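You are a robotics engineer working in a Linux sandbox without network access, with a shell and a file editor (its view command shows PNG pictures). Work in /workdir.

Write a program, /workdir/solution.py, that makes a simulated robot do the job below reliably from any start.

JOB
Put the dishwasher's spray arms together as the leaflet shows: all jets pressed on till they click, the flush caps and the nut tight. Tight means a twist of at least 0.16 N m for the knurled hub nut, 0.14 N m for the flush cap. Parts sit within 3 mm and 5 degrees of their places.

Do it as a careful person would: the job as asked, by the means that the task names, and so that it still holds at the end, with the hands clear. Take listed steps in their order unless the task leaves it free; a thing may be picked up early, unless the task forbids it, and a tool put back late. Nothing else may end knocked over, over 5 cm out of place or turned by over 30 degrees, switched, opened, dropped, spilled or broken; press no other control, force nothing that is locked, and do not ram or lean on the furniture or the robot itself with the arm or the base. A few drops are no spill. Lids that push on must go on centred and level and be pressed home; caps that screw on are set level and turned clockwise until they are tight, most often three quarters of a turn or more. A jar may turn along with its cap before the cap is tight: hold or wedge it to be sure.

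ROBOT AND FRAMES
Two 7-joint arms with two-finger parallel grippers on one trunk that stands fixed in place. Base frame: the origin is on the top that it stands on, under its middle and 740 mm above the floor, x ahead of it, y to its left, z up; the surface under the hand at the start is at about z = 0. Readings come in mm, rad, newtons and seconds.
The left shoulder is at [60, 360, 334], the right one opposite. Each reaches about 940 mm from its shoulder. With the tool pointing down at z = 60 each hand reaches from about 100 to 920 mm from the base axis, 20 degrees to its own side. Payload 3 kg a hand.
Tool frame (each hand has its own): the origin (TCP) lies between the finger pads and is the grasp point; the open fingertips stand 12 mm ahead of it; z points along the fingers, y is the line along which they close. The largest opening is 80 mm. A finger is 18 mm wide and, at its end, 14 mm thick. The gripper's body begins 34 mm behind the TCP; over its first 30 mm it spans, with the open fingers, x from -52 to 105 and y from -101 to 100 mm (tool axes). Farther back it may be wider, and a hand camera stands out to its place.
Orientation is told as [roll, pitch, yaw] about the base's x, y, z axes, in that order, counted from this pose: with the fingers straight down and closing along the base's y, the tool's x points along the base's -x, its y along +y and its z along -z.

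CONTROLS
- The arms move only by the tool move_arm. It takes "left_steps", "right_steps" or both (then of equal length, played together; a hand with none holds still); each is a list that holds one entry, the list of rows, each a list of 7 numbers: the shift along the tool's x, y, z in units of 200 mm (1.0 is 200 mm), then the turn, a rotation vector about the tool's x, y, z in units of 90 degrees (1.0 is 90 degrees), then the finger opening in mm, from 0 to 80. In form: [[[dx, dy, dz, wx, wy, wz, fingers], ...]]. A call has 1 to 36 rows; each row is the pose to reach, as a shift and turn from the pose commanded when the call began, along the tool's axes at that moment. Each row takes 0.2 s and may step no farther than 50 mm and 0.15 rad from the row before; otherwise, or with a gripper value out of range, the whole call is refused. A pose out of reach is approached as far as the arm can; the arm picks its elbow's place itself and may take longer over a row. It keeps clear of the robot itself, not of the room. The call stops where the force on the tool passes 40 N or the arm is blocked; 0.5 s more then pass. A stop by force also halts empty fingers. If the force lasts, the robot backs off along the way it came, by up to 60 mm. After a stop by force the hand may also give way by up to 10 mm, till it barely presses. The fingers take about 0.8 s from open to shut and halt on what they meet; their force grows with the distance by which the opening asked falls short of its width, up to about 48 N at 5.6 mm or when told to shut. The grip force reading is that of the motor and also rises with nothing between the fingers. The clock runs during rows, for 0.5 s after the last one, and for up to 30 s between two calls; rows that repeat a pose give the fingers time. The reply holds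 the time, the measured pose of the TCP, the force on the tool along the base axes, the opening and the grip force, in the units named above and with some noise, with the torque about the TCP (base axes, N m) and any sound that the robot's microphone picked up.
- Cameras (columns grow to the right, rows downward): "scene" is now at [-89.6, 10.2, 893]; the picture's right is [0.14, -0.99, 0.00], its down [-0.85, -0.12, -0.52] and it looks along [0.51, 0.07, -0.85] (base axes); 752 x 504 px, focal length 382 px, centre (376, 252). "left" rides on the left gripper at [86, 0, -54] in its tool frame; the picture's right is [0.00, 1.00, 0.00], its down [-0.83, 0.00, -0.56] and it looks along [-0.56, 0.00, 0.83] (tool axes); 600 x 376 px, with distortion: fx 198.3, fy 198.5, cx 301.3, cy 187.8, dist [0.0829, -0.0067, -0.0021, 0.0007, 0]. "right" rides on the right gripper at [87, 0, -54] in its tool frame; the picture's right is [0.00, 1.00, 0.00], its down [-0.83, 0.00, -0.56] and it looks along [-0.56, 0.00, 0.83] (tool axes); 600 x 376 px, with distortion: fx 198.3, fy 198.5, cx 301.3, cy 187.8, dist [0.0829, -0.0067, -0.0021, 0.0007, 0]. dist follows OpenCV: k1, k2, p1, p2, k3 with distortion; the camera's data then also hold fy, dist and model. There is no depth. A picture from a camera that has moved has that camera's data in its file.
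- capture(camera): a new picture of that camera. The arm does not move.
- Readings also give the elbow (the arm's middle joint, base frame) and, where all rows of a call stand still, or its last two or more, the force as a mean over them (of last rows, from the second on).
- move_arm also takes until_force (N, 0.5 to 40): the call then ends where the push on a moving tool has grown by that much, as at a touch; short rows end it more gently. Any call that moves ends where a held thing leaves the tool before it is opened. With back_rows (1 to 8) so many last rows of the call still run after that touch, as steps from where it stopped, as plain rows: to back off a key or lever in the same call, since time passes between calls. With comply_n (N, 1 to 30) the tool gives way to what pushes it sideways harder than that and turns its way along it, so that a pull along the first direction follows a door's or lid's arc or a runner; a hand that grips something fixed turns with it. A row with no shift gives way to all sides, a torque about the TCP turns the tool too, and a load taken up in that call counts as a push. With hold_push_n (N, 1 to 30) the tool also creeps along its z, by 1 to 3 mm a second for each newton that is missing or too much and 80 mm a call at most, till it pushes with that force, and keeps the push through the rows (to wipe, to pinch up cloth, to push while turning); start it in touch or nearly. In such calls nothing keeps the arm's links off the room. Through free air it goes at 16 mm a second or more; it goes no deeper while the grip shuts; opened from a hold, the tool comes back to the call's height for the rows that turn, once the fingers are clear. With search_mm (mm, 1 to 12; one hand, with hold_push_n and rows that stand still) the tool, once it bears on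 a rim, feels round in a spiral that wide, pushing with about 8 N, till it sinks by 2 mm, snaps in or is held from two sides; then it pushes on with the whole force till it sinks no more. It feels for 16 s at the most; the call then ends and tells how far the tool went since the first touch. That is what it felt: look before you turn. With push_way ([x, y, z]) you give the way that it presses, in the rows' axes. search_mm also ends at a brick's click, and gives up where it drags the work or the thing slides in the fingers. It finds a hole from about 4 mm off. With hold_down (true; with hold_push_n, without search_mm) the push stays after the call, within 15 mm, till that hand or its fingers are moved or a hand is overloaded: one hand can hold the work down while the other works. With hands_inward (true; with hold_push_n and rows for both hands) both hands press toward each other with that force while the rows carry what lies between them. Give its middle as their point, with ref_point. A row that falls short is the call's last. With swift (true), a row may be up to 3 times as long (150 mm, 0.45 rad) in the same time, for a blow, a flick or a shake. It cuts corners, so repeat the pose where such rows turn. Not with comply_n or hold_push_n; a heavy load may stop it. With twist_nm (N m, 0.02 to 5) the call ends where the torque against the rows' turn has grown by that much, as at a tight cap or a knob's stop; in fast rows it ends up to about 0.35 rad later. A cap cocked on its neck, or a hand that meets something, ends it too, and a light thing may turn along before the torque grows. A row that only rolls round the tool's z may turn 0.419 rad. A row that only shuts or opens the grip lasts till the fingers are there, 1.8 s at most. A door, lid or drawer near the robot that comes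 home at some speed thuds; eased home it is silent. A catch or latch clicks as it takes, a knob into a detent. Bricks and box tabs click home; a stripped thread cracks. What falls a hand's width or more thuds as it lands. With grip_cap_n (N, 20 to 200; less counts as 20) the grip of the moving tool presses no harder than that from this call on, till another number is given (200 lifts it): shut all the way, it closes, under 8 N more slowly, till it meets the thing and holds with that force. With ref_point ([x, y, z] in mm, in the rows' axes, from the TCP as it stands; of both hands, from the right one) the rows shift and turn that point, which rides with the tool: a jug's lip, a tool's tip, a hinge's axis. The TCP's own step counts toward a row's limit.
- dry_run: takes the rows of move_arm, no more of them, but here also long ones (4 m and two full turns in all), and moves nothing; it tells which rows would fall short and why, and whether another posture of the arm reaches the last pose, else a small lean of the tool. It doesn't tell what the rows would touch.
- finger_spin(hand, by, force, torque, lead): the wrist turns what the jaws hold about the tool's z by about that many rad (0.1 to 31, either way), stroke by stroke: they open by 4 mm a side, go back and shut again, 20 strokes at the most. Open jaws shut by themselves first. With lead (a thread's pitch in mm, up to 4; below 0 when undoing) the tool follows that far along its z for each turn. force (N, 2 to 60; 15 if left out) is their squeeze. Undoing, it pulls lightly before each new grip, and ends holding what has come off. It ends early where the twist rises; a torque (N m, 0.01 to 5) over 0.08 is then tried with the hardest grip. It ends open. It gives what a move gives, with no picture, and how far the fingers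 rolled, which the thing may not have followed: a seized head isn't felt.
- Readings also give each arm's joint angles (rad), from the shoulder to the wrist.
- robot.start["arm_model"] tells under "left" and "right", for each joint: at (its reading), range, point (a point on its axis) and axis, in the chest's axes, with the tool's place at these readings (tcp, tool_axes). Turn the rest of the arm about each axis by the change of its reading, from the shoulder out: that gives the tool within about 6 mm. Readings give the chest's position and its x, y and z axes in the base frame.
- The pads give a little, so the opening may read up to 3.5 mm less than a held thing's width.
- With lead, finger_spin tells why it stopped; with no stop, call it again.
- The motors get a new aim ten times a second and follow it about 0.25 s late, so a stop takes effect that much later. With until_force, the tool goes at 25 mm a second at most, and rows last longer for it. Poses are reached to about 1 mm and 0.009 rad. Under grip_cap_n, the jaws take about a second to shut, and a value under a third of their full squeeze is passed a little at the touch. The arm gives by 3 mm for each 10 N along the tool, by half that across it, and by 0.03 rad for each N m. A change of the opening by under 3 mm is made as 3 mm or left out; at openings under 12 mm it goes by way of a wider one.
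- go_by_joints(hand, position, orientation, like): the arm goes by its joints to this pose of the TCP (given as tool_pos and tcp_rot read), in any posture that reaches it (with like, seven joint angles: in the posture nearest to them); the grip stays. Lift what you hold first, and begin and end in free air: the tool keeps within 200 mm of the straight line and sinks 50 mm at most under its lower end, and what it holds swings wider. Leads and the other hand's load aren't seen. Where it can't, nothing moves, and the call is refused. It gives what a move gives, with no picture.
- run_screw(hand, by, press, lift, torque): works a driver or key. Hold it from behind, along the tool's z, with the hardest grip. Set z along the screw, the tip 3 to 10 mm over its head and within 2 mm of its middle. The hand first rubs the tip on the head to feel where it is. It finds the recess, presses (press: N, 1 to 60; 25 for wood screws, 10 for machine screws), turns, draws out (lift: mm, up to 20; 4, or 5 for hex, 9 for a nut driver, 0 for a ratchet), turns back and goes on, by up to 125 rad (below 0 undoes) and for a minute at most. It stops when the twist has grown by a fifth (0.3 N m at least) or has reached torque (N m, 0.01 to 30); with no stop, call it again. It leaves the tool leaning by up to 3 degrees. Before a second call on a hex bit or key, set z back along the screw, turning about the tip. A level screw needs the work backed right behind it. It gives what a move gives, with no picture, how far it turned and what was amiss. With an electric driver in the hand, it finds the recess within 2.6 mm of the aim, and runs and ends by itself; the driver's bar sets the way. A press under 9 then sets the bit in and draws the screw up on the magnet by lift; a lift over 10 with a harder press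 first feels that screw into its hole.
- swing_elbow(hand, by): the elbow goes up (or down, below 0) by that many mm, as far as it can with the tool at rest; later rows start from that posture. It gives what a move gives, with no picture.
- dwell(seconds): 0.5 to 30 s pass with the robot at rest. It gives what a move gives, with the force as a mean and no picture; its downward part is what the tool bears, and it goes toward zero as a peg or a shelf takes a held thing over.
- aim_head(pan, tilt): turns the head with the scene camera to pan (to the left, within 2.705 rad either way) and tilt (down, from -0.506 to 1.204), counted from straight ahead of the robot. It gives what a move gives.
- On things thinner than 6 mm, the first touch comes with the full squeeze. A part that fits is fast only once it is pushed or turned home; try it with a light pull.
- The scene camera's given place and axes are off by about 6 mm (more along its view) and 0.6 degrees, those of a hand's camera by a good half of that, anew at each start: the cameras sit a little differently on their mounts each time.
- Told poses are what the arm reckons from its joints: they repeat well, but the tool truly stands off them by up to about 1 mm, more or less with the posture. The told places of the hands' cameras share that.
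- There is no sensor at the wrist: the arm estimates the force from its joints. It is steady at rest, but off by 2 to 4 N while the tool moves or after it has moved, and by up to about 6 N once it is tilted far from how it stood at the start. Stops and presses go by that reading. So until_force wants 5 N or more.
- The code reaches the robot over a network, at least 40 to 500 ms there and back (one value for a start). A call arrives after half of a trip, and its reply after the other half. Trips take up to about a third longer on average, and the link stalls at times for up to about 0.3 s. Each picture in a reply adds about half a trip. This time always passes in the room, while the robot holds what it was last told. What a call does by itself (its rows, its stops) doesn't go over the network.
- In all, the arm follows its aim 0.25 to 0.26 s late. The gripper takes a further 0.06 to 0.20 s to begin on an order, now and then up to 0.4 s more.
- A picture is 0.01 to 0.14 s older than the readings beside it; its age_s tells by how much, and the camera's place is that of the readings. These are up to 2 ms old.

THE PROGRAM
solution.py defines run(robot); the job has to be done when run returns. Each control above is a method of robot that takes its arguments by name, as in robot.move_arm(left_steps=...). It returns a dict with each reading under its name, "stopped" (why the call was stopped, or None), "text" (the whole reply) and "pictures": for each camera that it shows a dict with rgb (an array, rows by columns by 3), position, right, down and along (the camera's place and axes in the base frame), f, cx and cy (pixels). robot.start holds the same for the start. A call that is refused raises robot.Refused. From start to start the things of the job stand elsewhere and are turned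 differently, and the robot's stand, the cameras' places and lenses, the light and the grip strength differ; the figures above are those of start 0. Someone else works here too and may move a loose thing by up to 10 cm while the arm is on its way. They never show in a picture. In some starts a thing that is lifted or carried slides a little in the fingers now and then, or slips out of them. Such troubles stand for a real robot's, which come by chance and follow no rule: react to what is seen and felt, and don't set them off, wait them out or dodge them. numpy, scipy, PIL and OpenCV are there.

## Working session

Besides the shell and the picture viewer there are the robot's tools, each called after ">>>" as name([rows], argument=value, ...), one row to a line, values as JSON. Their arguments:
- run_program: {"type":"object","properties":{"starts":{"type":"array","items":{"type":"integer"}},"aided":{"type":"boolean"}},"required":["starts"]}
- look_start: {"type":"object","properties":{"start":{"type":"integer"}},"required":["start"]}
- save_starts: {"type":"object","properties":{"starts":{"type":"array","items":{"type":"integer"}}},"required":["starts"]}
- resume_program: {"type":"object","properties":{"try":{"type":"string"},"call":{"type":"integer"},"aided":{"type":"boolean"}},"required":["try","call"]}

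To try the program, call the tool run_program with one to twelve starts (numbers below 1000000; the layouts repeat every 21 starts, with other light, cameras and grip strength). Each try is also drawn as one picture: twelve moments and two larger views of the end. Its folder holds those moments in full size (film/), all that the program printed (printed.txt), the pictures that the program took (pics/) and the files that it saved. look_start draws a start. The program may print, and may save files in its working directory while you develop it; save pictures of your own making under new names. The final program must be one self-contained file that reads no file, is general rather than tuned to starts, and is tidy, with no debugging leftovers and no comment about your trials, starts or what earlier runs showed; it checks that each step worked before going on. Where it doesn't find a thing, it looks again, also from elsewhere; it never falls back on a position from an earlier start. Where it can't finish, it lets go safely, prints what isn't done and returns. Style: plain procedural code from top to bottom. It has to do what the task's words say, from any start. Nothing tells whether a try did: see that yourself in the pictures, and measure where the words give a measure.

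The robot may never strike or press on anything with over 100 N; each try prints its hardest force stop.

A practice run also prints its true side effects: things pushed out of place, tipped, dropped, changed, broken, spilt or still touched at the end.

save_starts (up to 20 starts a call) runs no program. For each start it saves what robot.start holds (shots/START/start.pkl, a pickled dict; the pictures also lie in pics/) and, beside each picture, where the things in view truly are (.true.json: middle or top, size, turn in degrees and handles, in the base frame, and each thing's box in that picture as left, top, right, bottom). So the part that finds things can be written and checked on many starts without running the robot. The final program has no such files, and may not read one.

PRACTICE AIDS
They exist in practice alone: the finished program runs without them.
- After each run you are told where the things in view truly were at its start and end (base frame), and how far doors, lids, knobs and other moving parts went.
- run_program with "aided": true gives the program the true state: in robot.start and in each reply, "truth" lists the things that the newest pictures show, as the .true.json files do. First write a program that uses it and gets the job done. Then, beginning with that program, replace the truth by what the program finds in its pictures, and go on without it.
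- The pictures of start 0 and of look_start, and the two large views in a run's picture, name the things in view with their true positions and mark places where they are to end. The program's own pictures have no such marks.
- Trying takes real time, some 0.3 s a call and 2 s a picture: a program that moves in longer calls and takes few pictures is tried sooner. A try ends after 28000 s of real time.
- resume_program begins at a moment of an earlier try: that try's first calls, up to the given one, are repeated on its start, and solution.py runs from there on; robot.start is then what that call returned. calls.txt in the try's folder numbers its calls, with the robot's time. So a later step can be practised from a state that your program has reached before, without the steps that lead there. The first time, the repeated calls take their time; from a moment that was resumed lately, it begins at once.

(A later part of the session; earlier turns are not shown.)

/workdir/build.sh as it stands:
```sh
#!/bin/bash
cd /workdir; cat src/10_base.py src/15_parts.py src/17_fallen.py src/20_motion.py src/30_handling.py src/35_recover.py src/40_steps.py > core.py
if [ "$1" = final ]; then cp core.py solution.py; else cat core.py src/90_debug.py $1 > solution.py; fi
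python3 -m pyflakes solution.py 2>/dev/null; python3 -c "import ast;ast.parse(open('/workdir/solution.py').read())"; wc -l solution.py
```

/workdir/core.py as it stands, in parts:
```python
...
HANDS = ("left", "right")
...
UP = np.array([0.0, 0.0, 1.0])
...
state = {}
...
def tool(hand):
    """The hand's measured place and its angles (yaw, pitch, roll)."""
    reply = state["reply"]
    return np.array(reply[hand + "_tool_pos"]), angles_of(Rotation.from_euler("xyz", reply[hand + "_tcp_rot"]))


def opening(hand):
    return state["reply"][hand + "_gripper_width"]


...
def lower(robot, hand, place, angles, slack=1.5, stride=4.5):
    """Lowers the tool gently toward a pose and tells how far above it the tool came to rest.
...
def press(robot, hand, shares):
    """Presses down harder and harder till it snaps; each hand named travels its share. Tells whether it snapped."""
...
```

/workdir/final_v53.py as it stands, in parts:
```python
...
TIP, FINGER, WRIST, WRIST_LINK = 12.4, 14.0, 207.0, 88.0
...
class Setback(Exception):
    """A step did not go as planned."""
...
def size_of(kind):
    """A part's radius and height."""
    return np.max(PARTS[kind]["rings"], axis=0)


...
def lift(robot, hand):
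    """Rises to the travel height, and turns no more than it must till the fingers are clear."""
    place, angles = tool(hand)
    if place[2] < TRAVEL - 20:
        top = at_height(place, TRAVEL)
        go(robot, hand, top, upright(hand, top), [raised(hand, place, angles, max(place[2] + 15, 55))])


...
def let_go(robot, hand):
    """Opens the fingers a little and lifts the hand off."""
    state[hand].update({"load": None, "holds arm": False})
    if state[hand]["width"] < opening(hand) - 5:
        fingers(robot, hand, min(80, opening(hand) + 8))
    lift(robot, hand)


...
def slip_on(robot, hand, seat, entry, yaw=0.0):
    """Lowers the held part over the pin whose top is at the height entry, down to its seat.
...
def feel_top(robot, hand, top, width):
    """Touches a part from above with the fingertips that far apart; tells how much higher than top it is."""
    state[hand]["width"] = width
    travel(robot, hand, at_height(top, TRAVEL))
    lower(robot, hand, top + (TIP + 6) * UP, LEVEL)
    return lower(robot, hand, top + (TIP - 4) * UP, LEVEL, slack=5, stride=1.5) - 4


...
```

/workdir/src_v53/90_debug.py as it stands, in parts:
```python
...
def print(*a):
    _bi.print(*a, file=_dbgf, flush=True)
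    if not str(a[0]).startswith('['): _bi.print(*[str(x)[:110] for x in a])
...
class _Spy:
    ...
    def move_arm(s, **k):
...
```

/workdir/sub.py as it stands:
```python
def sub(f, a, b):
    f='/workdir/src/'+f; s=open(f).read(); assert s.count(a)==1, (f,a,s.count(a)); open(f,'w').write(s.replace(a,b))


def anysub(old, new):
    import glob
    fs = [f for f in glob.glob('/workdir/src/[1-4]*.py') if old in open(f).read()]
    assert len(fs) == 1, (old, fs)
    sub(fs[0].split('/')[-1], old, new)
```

View /tmp/m.png

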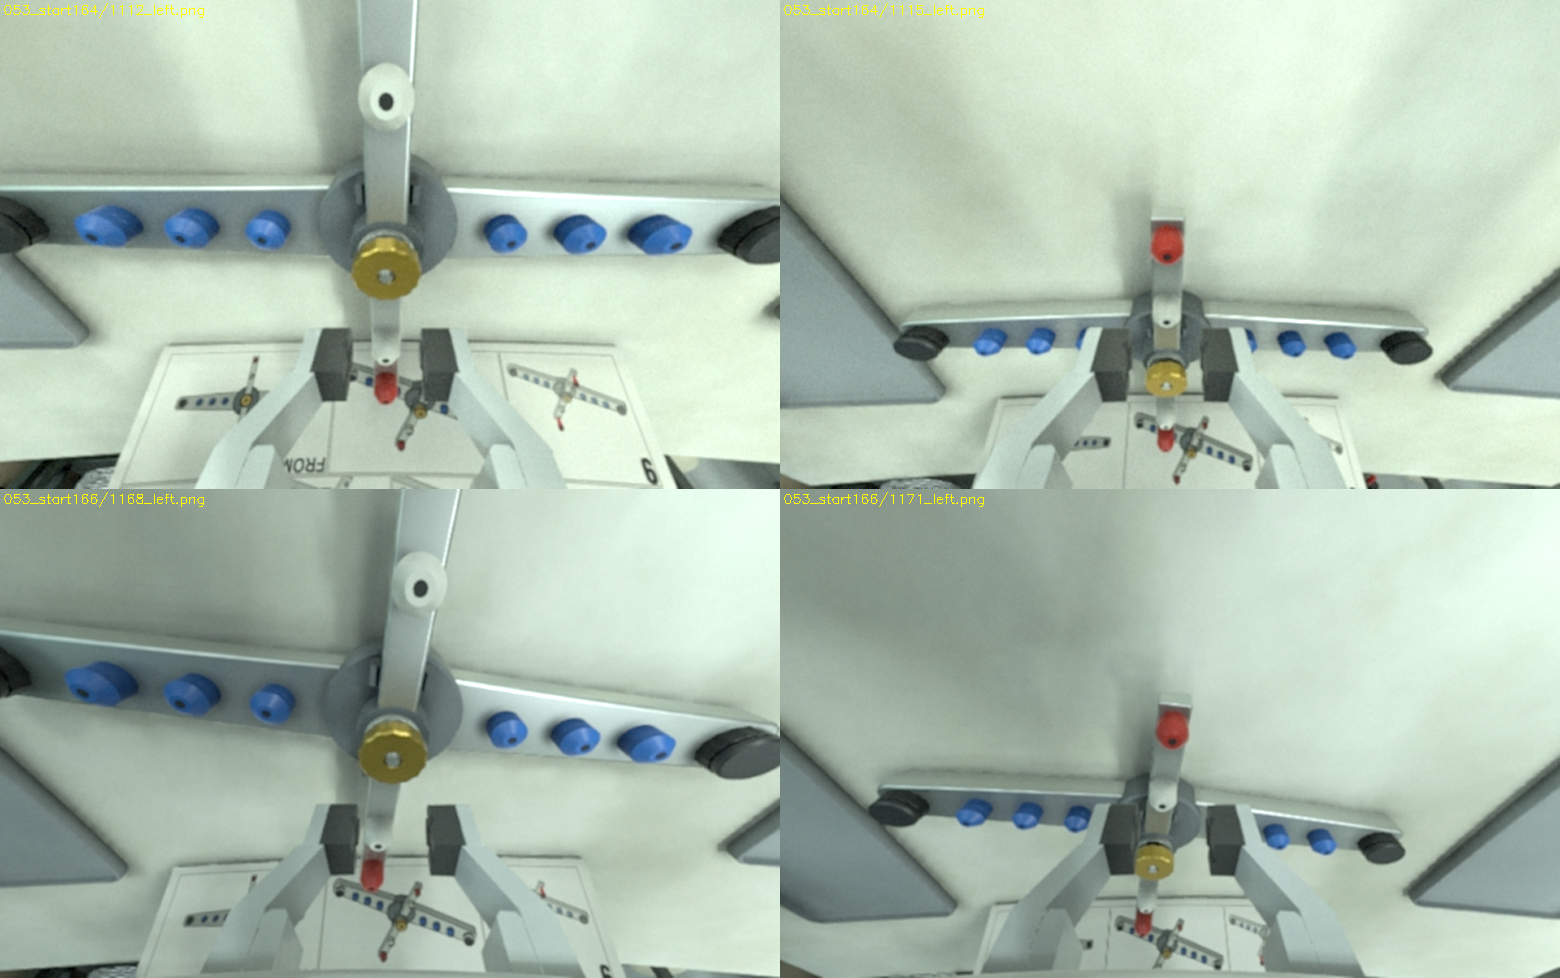

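```bash
cd /workdir && sed -n 969,1046p runs/053_start166/calls.txt | awk '{printf "%s %s %s; ",$1,$2,$4}'; echo; grep -h "EVENT.*snap" runs/0[3-4]*/dbg.txt | sed -E 's/.*\] \[([-0-9., ]+)\] [0-9.]+$/\1/' | awk -F, '{print $3}' | sort -n | awk '{a[NR]=$1} END{print NR, a[1], a[int(NR/2)], a[int(NR*0.95)], a[NR]}'
cat > /tmp/press166.py <<'E'

def _go(robot):
    r = robot.start
    state.update({"reply": r, "on": set(), "astray": set(), "last seen": {}, "bumps": 0})
    for hand in HANDS:
        state[hand] = {"width": 0, "mount": np.zeros(13), "rise": 0.0, "load": None, "holds arm": False}
    show = lambda tag: print('[', tag, *[f"{h} p={tool(h)[0]} F={state['reply'][h + '_wrist_force']} w={opening(h)}" for h in HANDS], state['reply'].get('heard'), str(state['reply'].get('stopped'))[:60])
    show('start')
    global sink
    _sink = sink
    def sink(robot, depths):
        r = _sink(robot, depths); show(str({k: round(v, 1) for k, v in depths.items()})); return r
    place, angles = tool('left')
    lower(robot, 'left', place - 9 * UP, angles, slack=2.0, stride=2.0); show('lowered')
    press(robot, 'left', {'left': 1.0, 'right': 124 / 126})
_run = _go
E
./build.sh /tmp/press166.py
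```

```text
969 1316.0 capture; 970 1318.2 move_arm; 971 1319.2 move_arm; 972 1320.9 move_arm; 973 1321.8 move_arm; 974 1322.7 move_arm; 975 1323.6 move_arm; 976 1324.4 move_arm; 977 1325.3 move_arm; 978 1326.2 move_arm; 979 1327.0 move_arm; 980 1327.9 move_arm; 981 1328.8 move_arm; 982 1329.8 move_arm; 983 1330.9 move_arm; 984 1331.9 move_arm; 985 1334.0 move_arm; 986 1336.1 move_arm; 987 1337.2 move_arm; 988 1338.0 move_arm; 989 1338.9 move_arm; 990 1339.8 move_arm; 991 1340.7 move_arm; 992 1341.7 move_arm; 993 1342.7 move_arm; 994 1345.0 move_arm; 995 1348.7 move_arm; 996 1351.4 move_arm; 997 1354.4 move_arm; 998 1355.6 dwell; 999 1355.8 capture; 1000 1358.4 move_arm; 1001 1359.5 dwell; 1002 1359.7 capture; 1003 1362.3 move_arm; 1004 1364.5 move_arm; 1005 1366.4 move_arm; 1006 1368.1 move_arm; 1007 1369.9 move_arm; 1008 1372.3 move_arm; 1009 1373.1 move_arm; 1010 1374.0 move_arm; 1011 1374.9 move_arm; 1012 1375.8 move_arm; 1013 1376.6 move_arm; 1014 1377.5 move_arm; 1015 1378.4 move_arm; 1016 1379.5 move_arm; 1017 1380.5 move_arm; 1018 1382.8 move_arm; 1019 1386.7 move_arm; 1020 1389.1 move_arm; 1021 1392.2 move_arm; 1022 1393.4 dwell; 1023 1393.5 capture; 1024 1396.2 move_arm; 1025 1397.3 dwell; 1026 1397.5 capture; 1027 1400.1 move_arm; 1028 1402.4 move_arm; 1029 1404.3 move_arm; 1030 1405.2 move_arm; 1031 1407.0 move_arm; 1032 1409.1 move_arm; 1033 1410.0 move_arm; 1034 1410.9 move_arm; 1035 1411.7 move_arm; 1036 1412.6 move_arm; 1037 1413.5 move_arm; 1038 1414.3 move_arm; 1039 1415.5 move_arm; 1040 1416.6 move_arm; 1041 1418.9 move_arm; 1042 1420.5 move_arm; 1043 1421.7 dwell; 1044 1421.8 capture; 1045 1423.7 move_arm; 1046 1424.9 dwell; 
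364 0.6 21.3 29.9 33.4
1544 solution.py
```

>>> resume_program(try="053_start166", call=968, aided=false)

```text
start 166: the program ran to its end; ended at 1324 s after 7 calls; force stops 0; side effects: sa tip0 is still touched; picture: runs/054_start166/film.png
truly, at the start (base frame, mm): wash arm middle [425.0, -75.0, 34.0], turned -95.0 degrees; hub seal middle [359.0, -468.0, 14.0], turned -90.0 degrees; rinse arm middle [471.0, -391.0, 15.0], turned -90.0 degrees; bearing washer middle [413.0, -468.0, 14.0], turned -90.0 degrees; knurled hub nut middle [471.0, -468.0, 11.0], turned -90.0 degrees; blue wash jet middle [319.0, 359.0, 13.0], turned -93.0 degrees; blue wash jet middle [459.0, 255.0, 13.0], turned -105.0 degrees; blue wash jet middle [376.0, 355.0, 13.0], turned -93.0 degrees; blue wash jet middle [536.0, 255.0, 13.0], turned 96.0 degrees; blue wash jet middle [433.0, 352.0, 13.0], turned -93.0 degrees; blue wash jet middle [536.0, 123.0, 9.0], turned -89.0 degrees; flush cap middle [531.0, -468.0, 11.0], turned -90.0 degrees; flush cap middle [589.0, -468.0, 11.0], turned -90.0 degrees; red rinse jet middle [491.0, 349.0, 13.0], turned -93.0 degrees; white rinse jet middle [568.0, 75.0, 9.0], turned -143.0 degrees; white rinse jet middle [548.0, 345.0, 13.0], turned -93.0 degrees
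truly, at the end (base frame, mm): wash arm middle [422.0, -75.0, 34.0], turned -97.0 degrees; rinse arm middle [422.0, -75.0, 43.0], turned -96.0 degrees; bearing washer middle [422.0, -75.0, 50.0], turned -91.0 degrees; knurled hub nut middle [422.0, -75.0, 59.0], turned -91.0 degrees; blue wash jet middle [441.0, 78.0, 29.0], turned -94.0 degrees; blue wash jet middle [404.0, -228.0, 29.0], turned -105.0 degrees; blue wash jet middle [431.0, -5.0, 29.0], turned -94.0 degrees; blue wash jet middle [409.0, -186.0, 29.0], turned 94.0 degrees; blue wash jet middle [436.0, 36.0, 29.0], turned -100.0 degrees; blue wash jet middle [414.0, -144.0, 29.0], turned -90.0 degrees; flush cap middle [397.0, -281.0, 27.0], turned -92.0 degrees; flush cap middle [447.0, 132.0, 27.0], turned -91.0 degrees; red rinse jet middle [545.0, -89.0, 57.0], turned -93.0 degrees; white rinse jet middle [493.0, -83.0, 57.0], turned -143.0 degrees; white rinse jet middle [350.0, -67.0, 56.0], turned -92.0 degrees; red rinse jet middle [557.0, 176.0, 9.0], turned -140.0 degrees
```

```bash
cd /workdir && ./build.sh final && cmp solution.py final_v53.py && echo restored; cut -c1-260 runs/054_start166/dbg.txt
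```

```text
1437 solution.py
restored
[ start left p=[545.8 -89.3  74.5] F=[0.0, 0.3, -0.6] w=17.2 right p=[296.1 -60.9  67.2] F=[-2.1, -1.2, 0.6] w=0.0 None None
[ 1319.6 #2] lower  left [545.8 -89.3  65.5] [ 0.  0. -0.] -> 0.10 p=[545.  -89.3  65.6] F=[-0.3, 1.8, -1.0] Tz=0.2 w=17.2 gf=44.7
[ lowered left p=[545.  -89.3  65.6] F=[-0.3, 1.8, -1.0] w=17.2 right p=[296.2 -60.2  68.5] F=[-1.6, -1.3, -0.1] w=0.0 None None
[ {'left': 4.0, 'right': 3.9} left p=[545.6 -90.4  65.9] F=[-2.7, 2.4, 6.5] w=17.2 right p=[296.6 -59.6  67.4] F=[-3.2, -0.8, 9.4] w=0.0 None None
[ {'left': 1.5, 'right': 1.5} left p=[545.8 -90.5  66. ] F=[-2.2, 2.3, 9.3] w=17.2 right p=[296.6 -59.5  67. ] F=[-3.7, -0.7, 13.4] w=0.0 None None
[ {'left': 1.5, 'right': 1.5} left p=[545.8 -90.9  65.8] F=[-3.2, 3.0, 12.7] w=17.2 right p=[296.7 -59.1  67. ] F=[-3.8, -0.4, 16.3] w=0.0 None None
[ 1323.1 #6] EVENT {'heard': 'snap'} [545.1, -90.8, 65.8] [-4.8, 2.6, 14.7] 17.2
[ {'left': 1.5, 'right': 1.5} left p=[545.1 -90.8  65.8] F=[-4.8, 2.6, 14.7] w=17.2 right p=[296.9 -58.3  66. ] F=[-4.3, -1.6, 20.6] w=0.0 snap None
[ {'left': -8.5, 'right': -8.4} left p=[544.8 -88.8  65. ] F=[1.6, 0.5, -2.2] w=17.2 right p=[296.5 -60.4  68.2] F=[-2.2, -1.0, -0.2] w=0.0 None None
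[ 1324.0 #7] press  left {'left': '1.00', 'right': '0.98'} -> True p=[544.8 -88.8  65. ] F=[1.6, 0.5, -2.2] Tz=0.23 w=17.2 gf=44.9
```

```bash
cd /workdir && cat > solution.py <<'E'
def run(robot):
    r = robot.start
    print("heard:", r.get("heard"), "| stopped:", r.get("stopped"))
    print([l for l in r["text"].split("\n") if "touch" in l or "snap" in l or "click" in l])
    for h in ("left", "right"):
        print(h, r[h + "_tool_pos"], r[h + "_wrist_force"], r[h + "_gripper_width"])
    for dz in (-2, -2, -2):
        r = robot.move_arm(left_steps=[[[0, 0, dz / 200, 0, 0, 0, 0]] * 3])
        print("pull", r["left_tool_pos"], r["left_wrist_force"], r.get("heard"))
E
```

```text
(no output)
```

>>> resume_program(try="053_start166", call=972, aided=false)

```text
start 166: the program ran to its end; ended at 1325 s after 3 calls; force stops 0; side effects: sa tip0 is still touched; picture: runs/055_start166/film.png
truly, at the start (base frame, mm): wash arm middle [425.0, -75.0, 34.0], turned -95.0 degrees; hub seal middle [359.0, -468.0, 14.0], turned -90.0 degrees; rinse arm middle [471.0, -391.0, 15.0], turned -90.0 degrees; bearing washer middle [413.0, -468.0, 14.0], turned -90.0 degrees; knurled hub nut middle [471.0, -468.0, 11.0], turned -90.0 degrees; blue wash jet middle [319.0, 359.0, 13.0], turned -93.0 degrees; blue wash jet middle [459.0, 255.0, 13.0], turned -105.0 degrees; blue wash jet middle [376.0, 355.0, 13.0], turned -93.0 degrees; blue wash jet middle [536.0, 255.0, 13.0], turned 96.0 degrees; blue wash jet middle [433.0, 352.0, 13.0], turned -93.0 degrees; blue wash jet middle [536.0, 123.0, 9.0], turned -89.0 degrees; flush cap middle [531.0, -468.0, 11.0], turned -90.0 degrees; flush cap middle [589.0, -468.0, 11.0], turned -90.0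 degrees; red rinse jet middle [491.0, 349.0, 13.0], turned -93.0 degrees; white rinse jet middle [568.0, 75.0, 9.0], turned -143.0 degrees; white rinse jet middle [548.0, 345.0, 13.0], turned -93.0 degrees
truly, at the end (base frame, mm): wash arm middle [422.0, -75.0, 34.0], turned -97.0 degrees; rinse arm middle [423.0, -75.0, 44.0], turned -96.0 degrees; bearing washer middle [422.0, -75.0, 51.0], turned -91.0 degrees; knurled hub nut middle [422.0, -75.0, 59.0], turned -91.0 degrees; blue wash jet middle [441.0, 78.0, 29.0], turned -94.0 degrees; blue wash jet middle [404.0, -228.0, 29.0], turned -105.0 degrees; blue wash jet middle [431.0, -5.0, 29.0], turned -94.0 degrees; blue wash jet middle [409.0, -186.0, 29.0], turned 94.0 degrees; blue wash jet middle [436.0, 36.0, 29.0], turned -100.0 degrees; blue wash jet middle [414.0, -144.0, 29.0], turned -90.0 degrees; flush cap middle [397.0, -281.0, 27.0], turned -92.0 degrees; flush cap middle [447.0, 132.0, 27.0], turned -91.0 degrees; red rinse jet middle [545.0, -89.0, 61.0], turned -93.0 degrees; white rinse jet middle [494.0, -83.0, 60.0], turned -143.0 degrees; white rinse jet middle [351.0, -67.0, 54.0], turned -92.0 degrees; red rinse jet middle [557.0, 176.0, 9.0], turned -140.0 degrees
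heard: snap | stopped: stopped in row 2 (left hand): the force on the tool changed by as much as was asked; the commanded pose now lies on the row's line, as far along as the tool got
['heard: snap']
left [545.9, -88.7, 63.4] [-1.1, 0.6, 0.0] 17.2
right [296.1, -60.6, 69.0] [-1.1, -0.1, -0.1] 0.0
pull [545.7, -89.0, 65.5] [-0.2, 1.3, -1.8] None
pull [545.7, -88.9, 67.4] [0.6, 0.7, -2.9] None
pull [545.5, -89.1, 69.8] [-1.0, 1.3, -3.6] None
```

```bash
cd /workdir && cp final_v53.py solution.py
```

```text
(no output)
```

```bash
cd /workdir && python - <<'E'
from sub import anysub
anysub('''    state["reply"] = robot.move_arm(**steps, **options)
''','''    state["reply"] = robot.move_arm(**steps, **options)
    state["snapped"] |= "snap" in str(state["reply"].get("heard"))
''')
anysub('''    """Presses down harder and harder till it snaps; each hand named travels its share. Tells whether it snapped."""
    depth, snapped = 0.0, False
    while not snapped and depth < 18 and state["reply"][hand + "_wrist_force"][2] < 34:
        step = 1.5 if depth else 4.0
        reply = sink(robot, {name: step * share for name, share in shares.items()})
        depth, snapped = depth + step, "snap" in str(reply.get("heard"))
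        if reply["stopped"]:
            return snapped
    sink(robot, {name: -depth * share for name, share in shares.items()})
    return snapped
''','''    """Presses down harder and harder till a snap has been heard; each hand named travels its share."""
    depth = 0.0
    while not state["snapped"] and depth < 18 and state["reply"][hand + "_wrist_force"][2] < 34:
        step = 1.5 if depth else 4.0
        depth += step
        if sink(robot, {name: step * share for name, share in shares.items()})["stopped"]:
            return
    sink(robot, {name: -depth * share for name, share in shares.items()})
''')
anysub('''    top, snapped = seat + size_of(kind)[1] * UP, False
    if state["left"]["load"]:
        slip_on(robot, "left", seat + UP, seat[2] + 7.5)
        state["on"].add((kind, s))
        snapped = press(robot, "left", shares)
        let_go(robot, "left")
    if not snapped:
        if abs(feel_top(robot, "left", top, 0)) > 3.5:
            raise Setback("no jet is felt on the nipple")
        snapped = press(robot, "left", shares) or tool("left")[0][2] - TIP < top[2] + 0.4
        lift(robot, "left")
    if not snapped:
        raise Setback("the jet has not clicked")
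''','''    top = seat + size_of(kind)[1] * UP
    if state["left"]["load"]:
        state["snapped"] = False
        slip_on(robot, "left", seat + UP, seat[2] + 7.5)
        state["on"].add((kind, s))
        press(robot, "left", shares)
        let_go(robot, "left")
    if not state["snapped"]:
        if abs(feel_top(robot, "left", top, 0)) > 3.5:
            raise Setback("no jet is felt on the nipple")
        press(robot, "left", shares)
        if not state["snapped"] and tool("left")[0][2] - TIP > top[2] + 0.4:
            raise Setback("the jet has not clicked")
        lift(robot, "left")
''')
anysub('''    state["bumps"] = 0
''','''    state.update(bumps=0, snapped=False)
''')
E
./build.sh final && awk 'length>140' solution.py | wc -l; diff final_v53.py solution.py; cp solution.py final_v56.py; rm -rf src_v56; cp -r src src_v56; grep -n "truth\|open(\|dbg\|DBG" solution.py
grep -h "'heard'" runs/0[3-5]*/dbg.txt | grep -o "'heard': '[^']*'" | sort | uniq -c
```

```text
1437 solution.py
0
584a585
>     state["snapped"] |= "snap" in str(state["reply"].get("heard"))
1060,1062c1061,1063
<     """Presses down harder and harder till it snaps; each hand named travels its share. Tells whether it snapped."""
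<     depth, snapped = 0.0, False
<     while not snapped and depth < 18 and state["reply"][hand + "_wrist_force"][2] < 34:
---
>     """Presses down harder and harder till a snap has been heard; each hand named travels its share."""
>     depth = 0.0
>     while not state["snapped"] and depth < 18 and state["reply"][hand + "_wrist_force"][2] < 34:
1064,1067c1065,1067
<         reply = sink(robot, {name: step * share for name, share in shares.items()})
<         depth, snapped = depth + step, "snap" in str(reply.get("heard"))
<         if reply["stopped"]:
<             return snapped
---
>         depth += step
>         if sink(robot, {name: step * share for name, share in shares.items()})["stopped"]:
>             return
1069d1068
<     return snapped
1209c1208
<     top, snapped = seat + size_of(kind)[1] * UP, False
---
>     top = seat + size_of(kind)[1] * UP
1210a1210
>         state["snapped"] = False
1213c1213
<         snapped = press(robot, "left", shares)
---
>         press(robot, "left", shares)
1215c1215
<     if not snapped:
---
>     if not state["snapped"]:
1218c1218,1220
<         snapped = press(robot, "left", shares) or tool("left")[0][2] - TIP < top[2] + 0.4
---
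>         press(robot, "left", shares)
>         if not state["snapped"] and tool("left")[0][2] - TIP > top[2] + 0.4:
>             raise Setback("the jet has not clicked")
1220,1221d1221
<     if not snapped:
<         raise Setback("the jet has not clicked")
1393c1393
<     state["bumps"] = 0
---
>     state.update(bumps=0, snapped=False)
    365 'heard': 'snap'
     10 'heard': 'thud'
```

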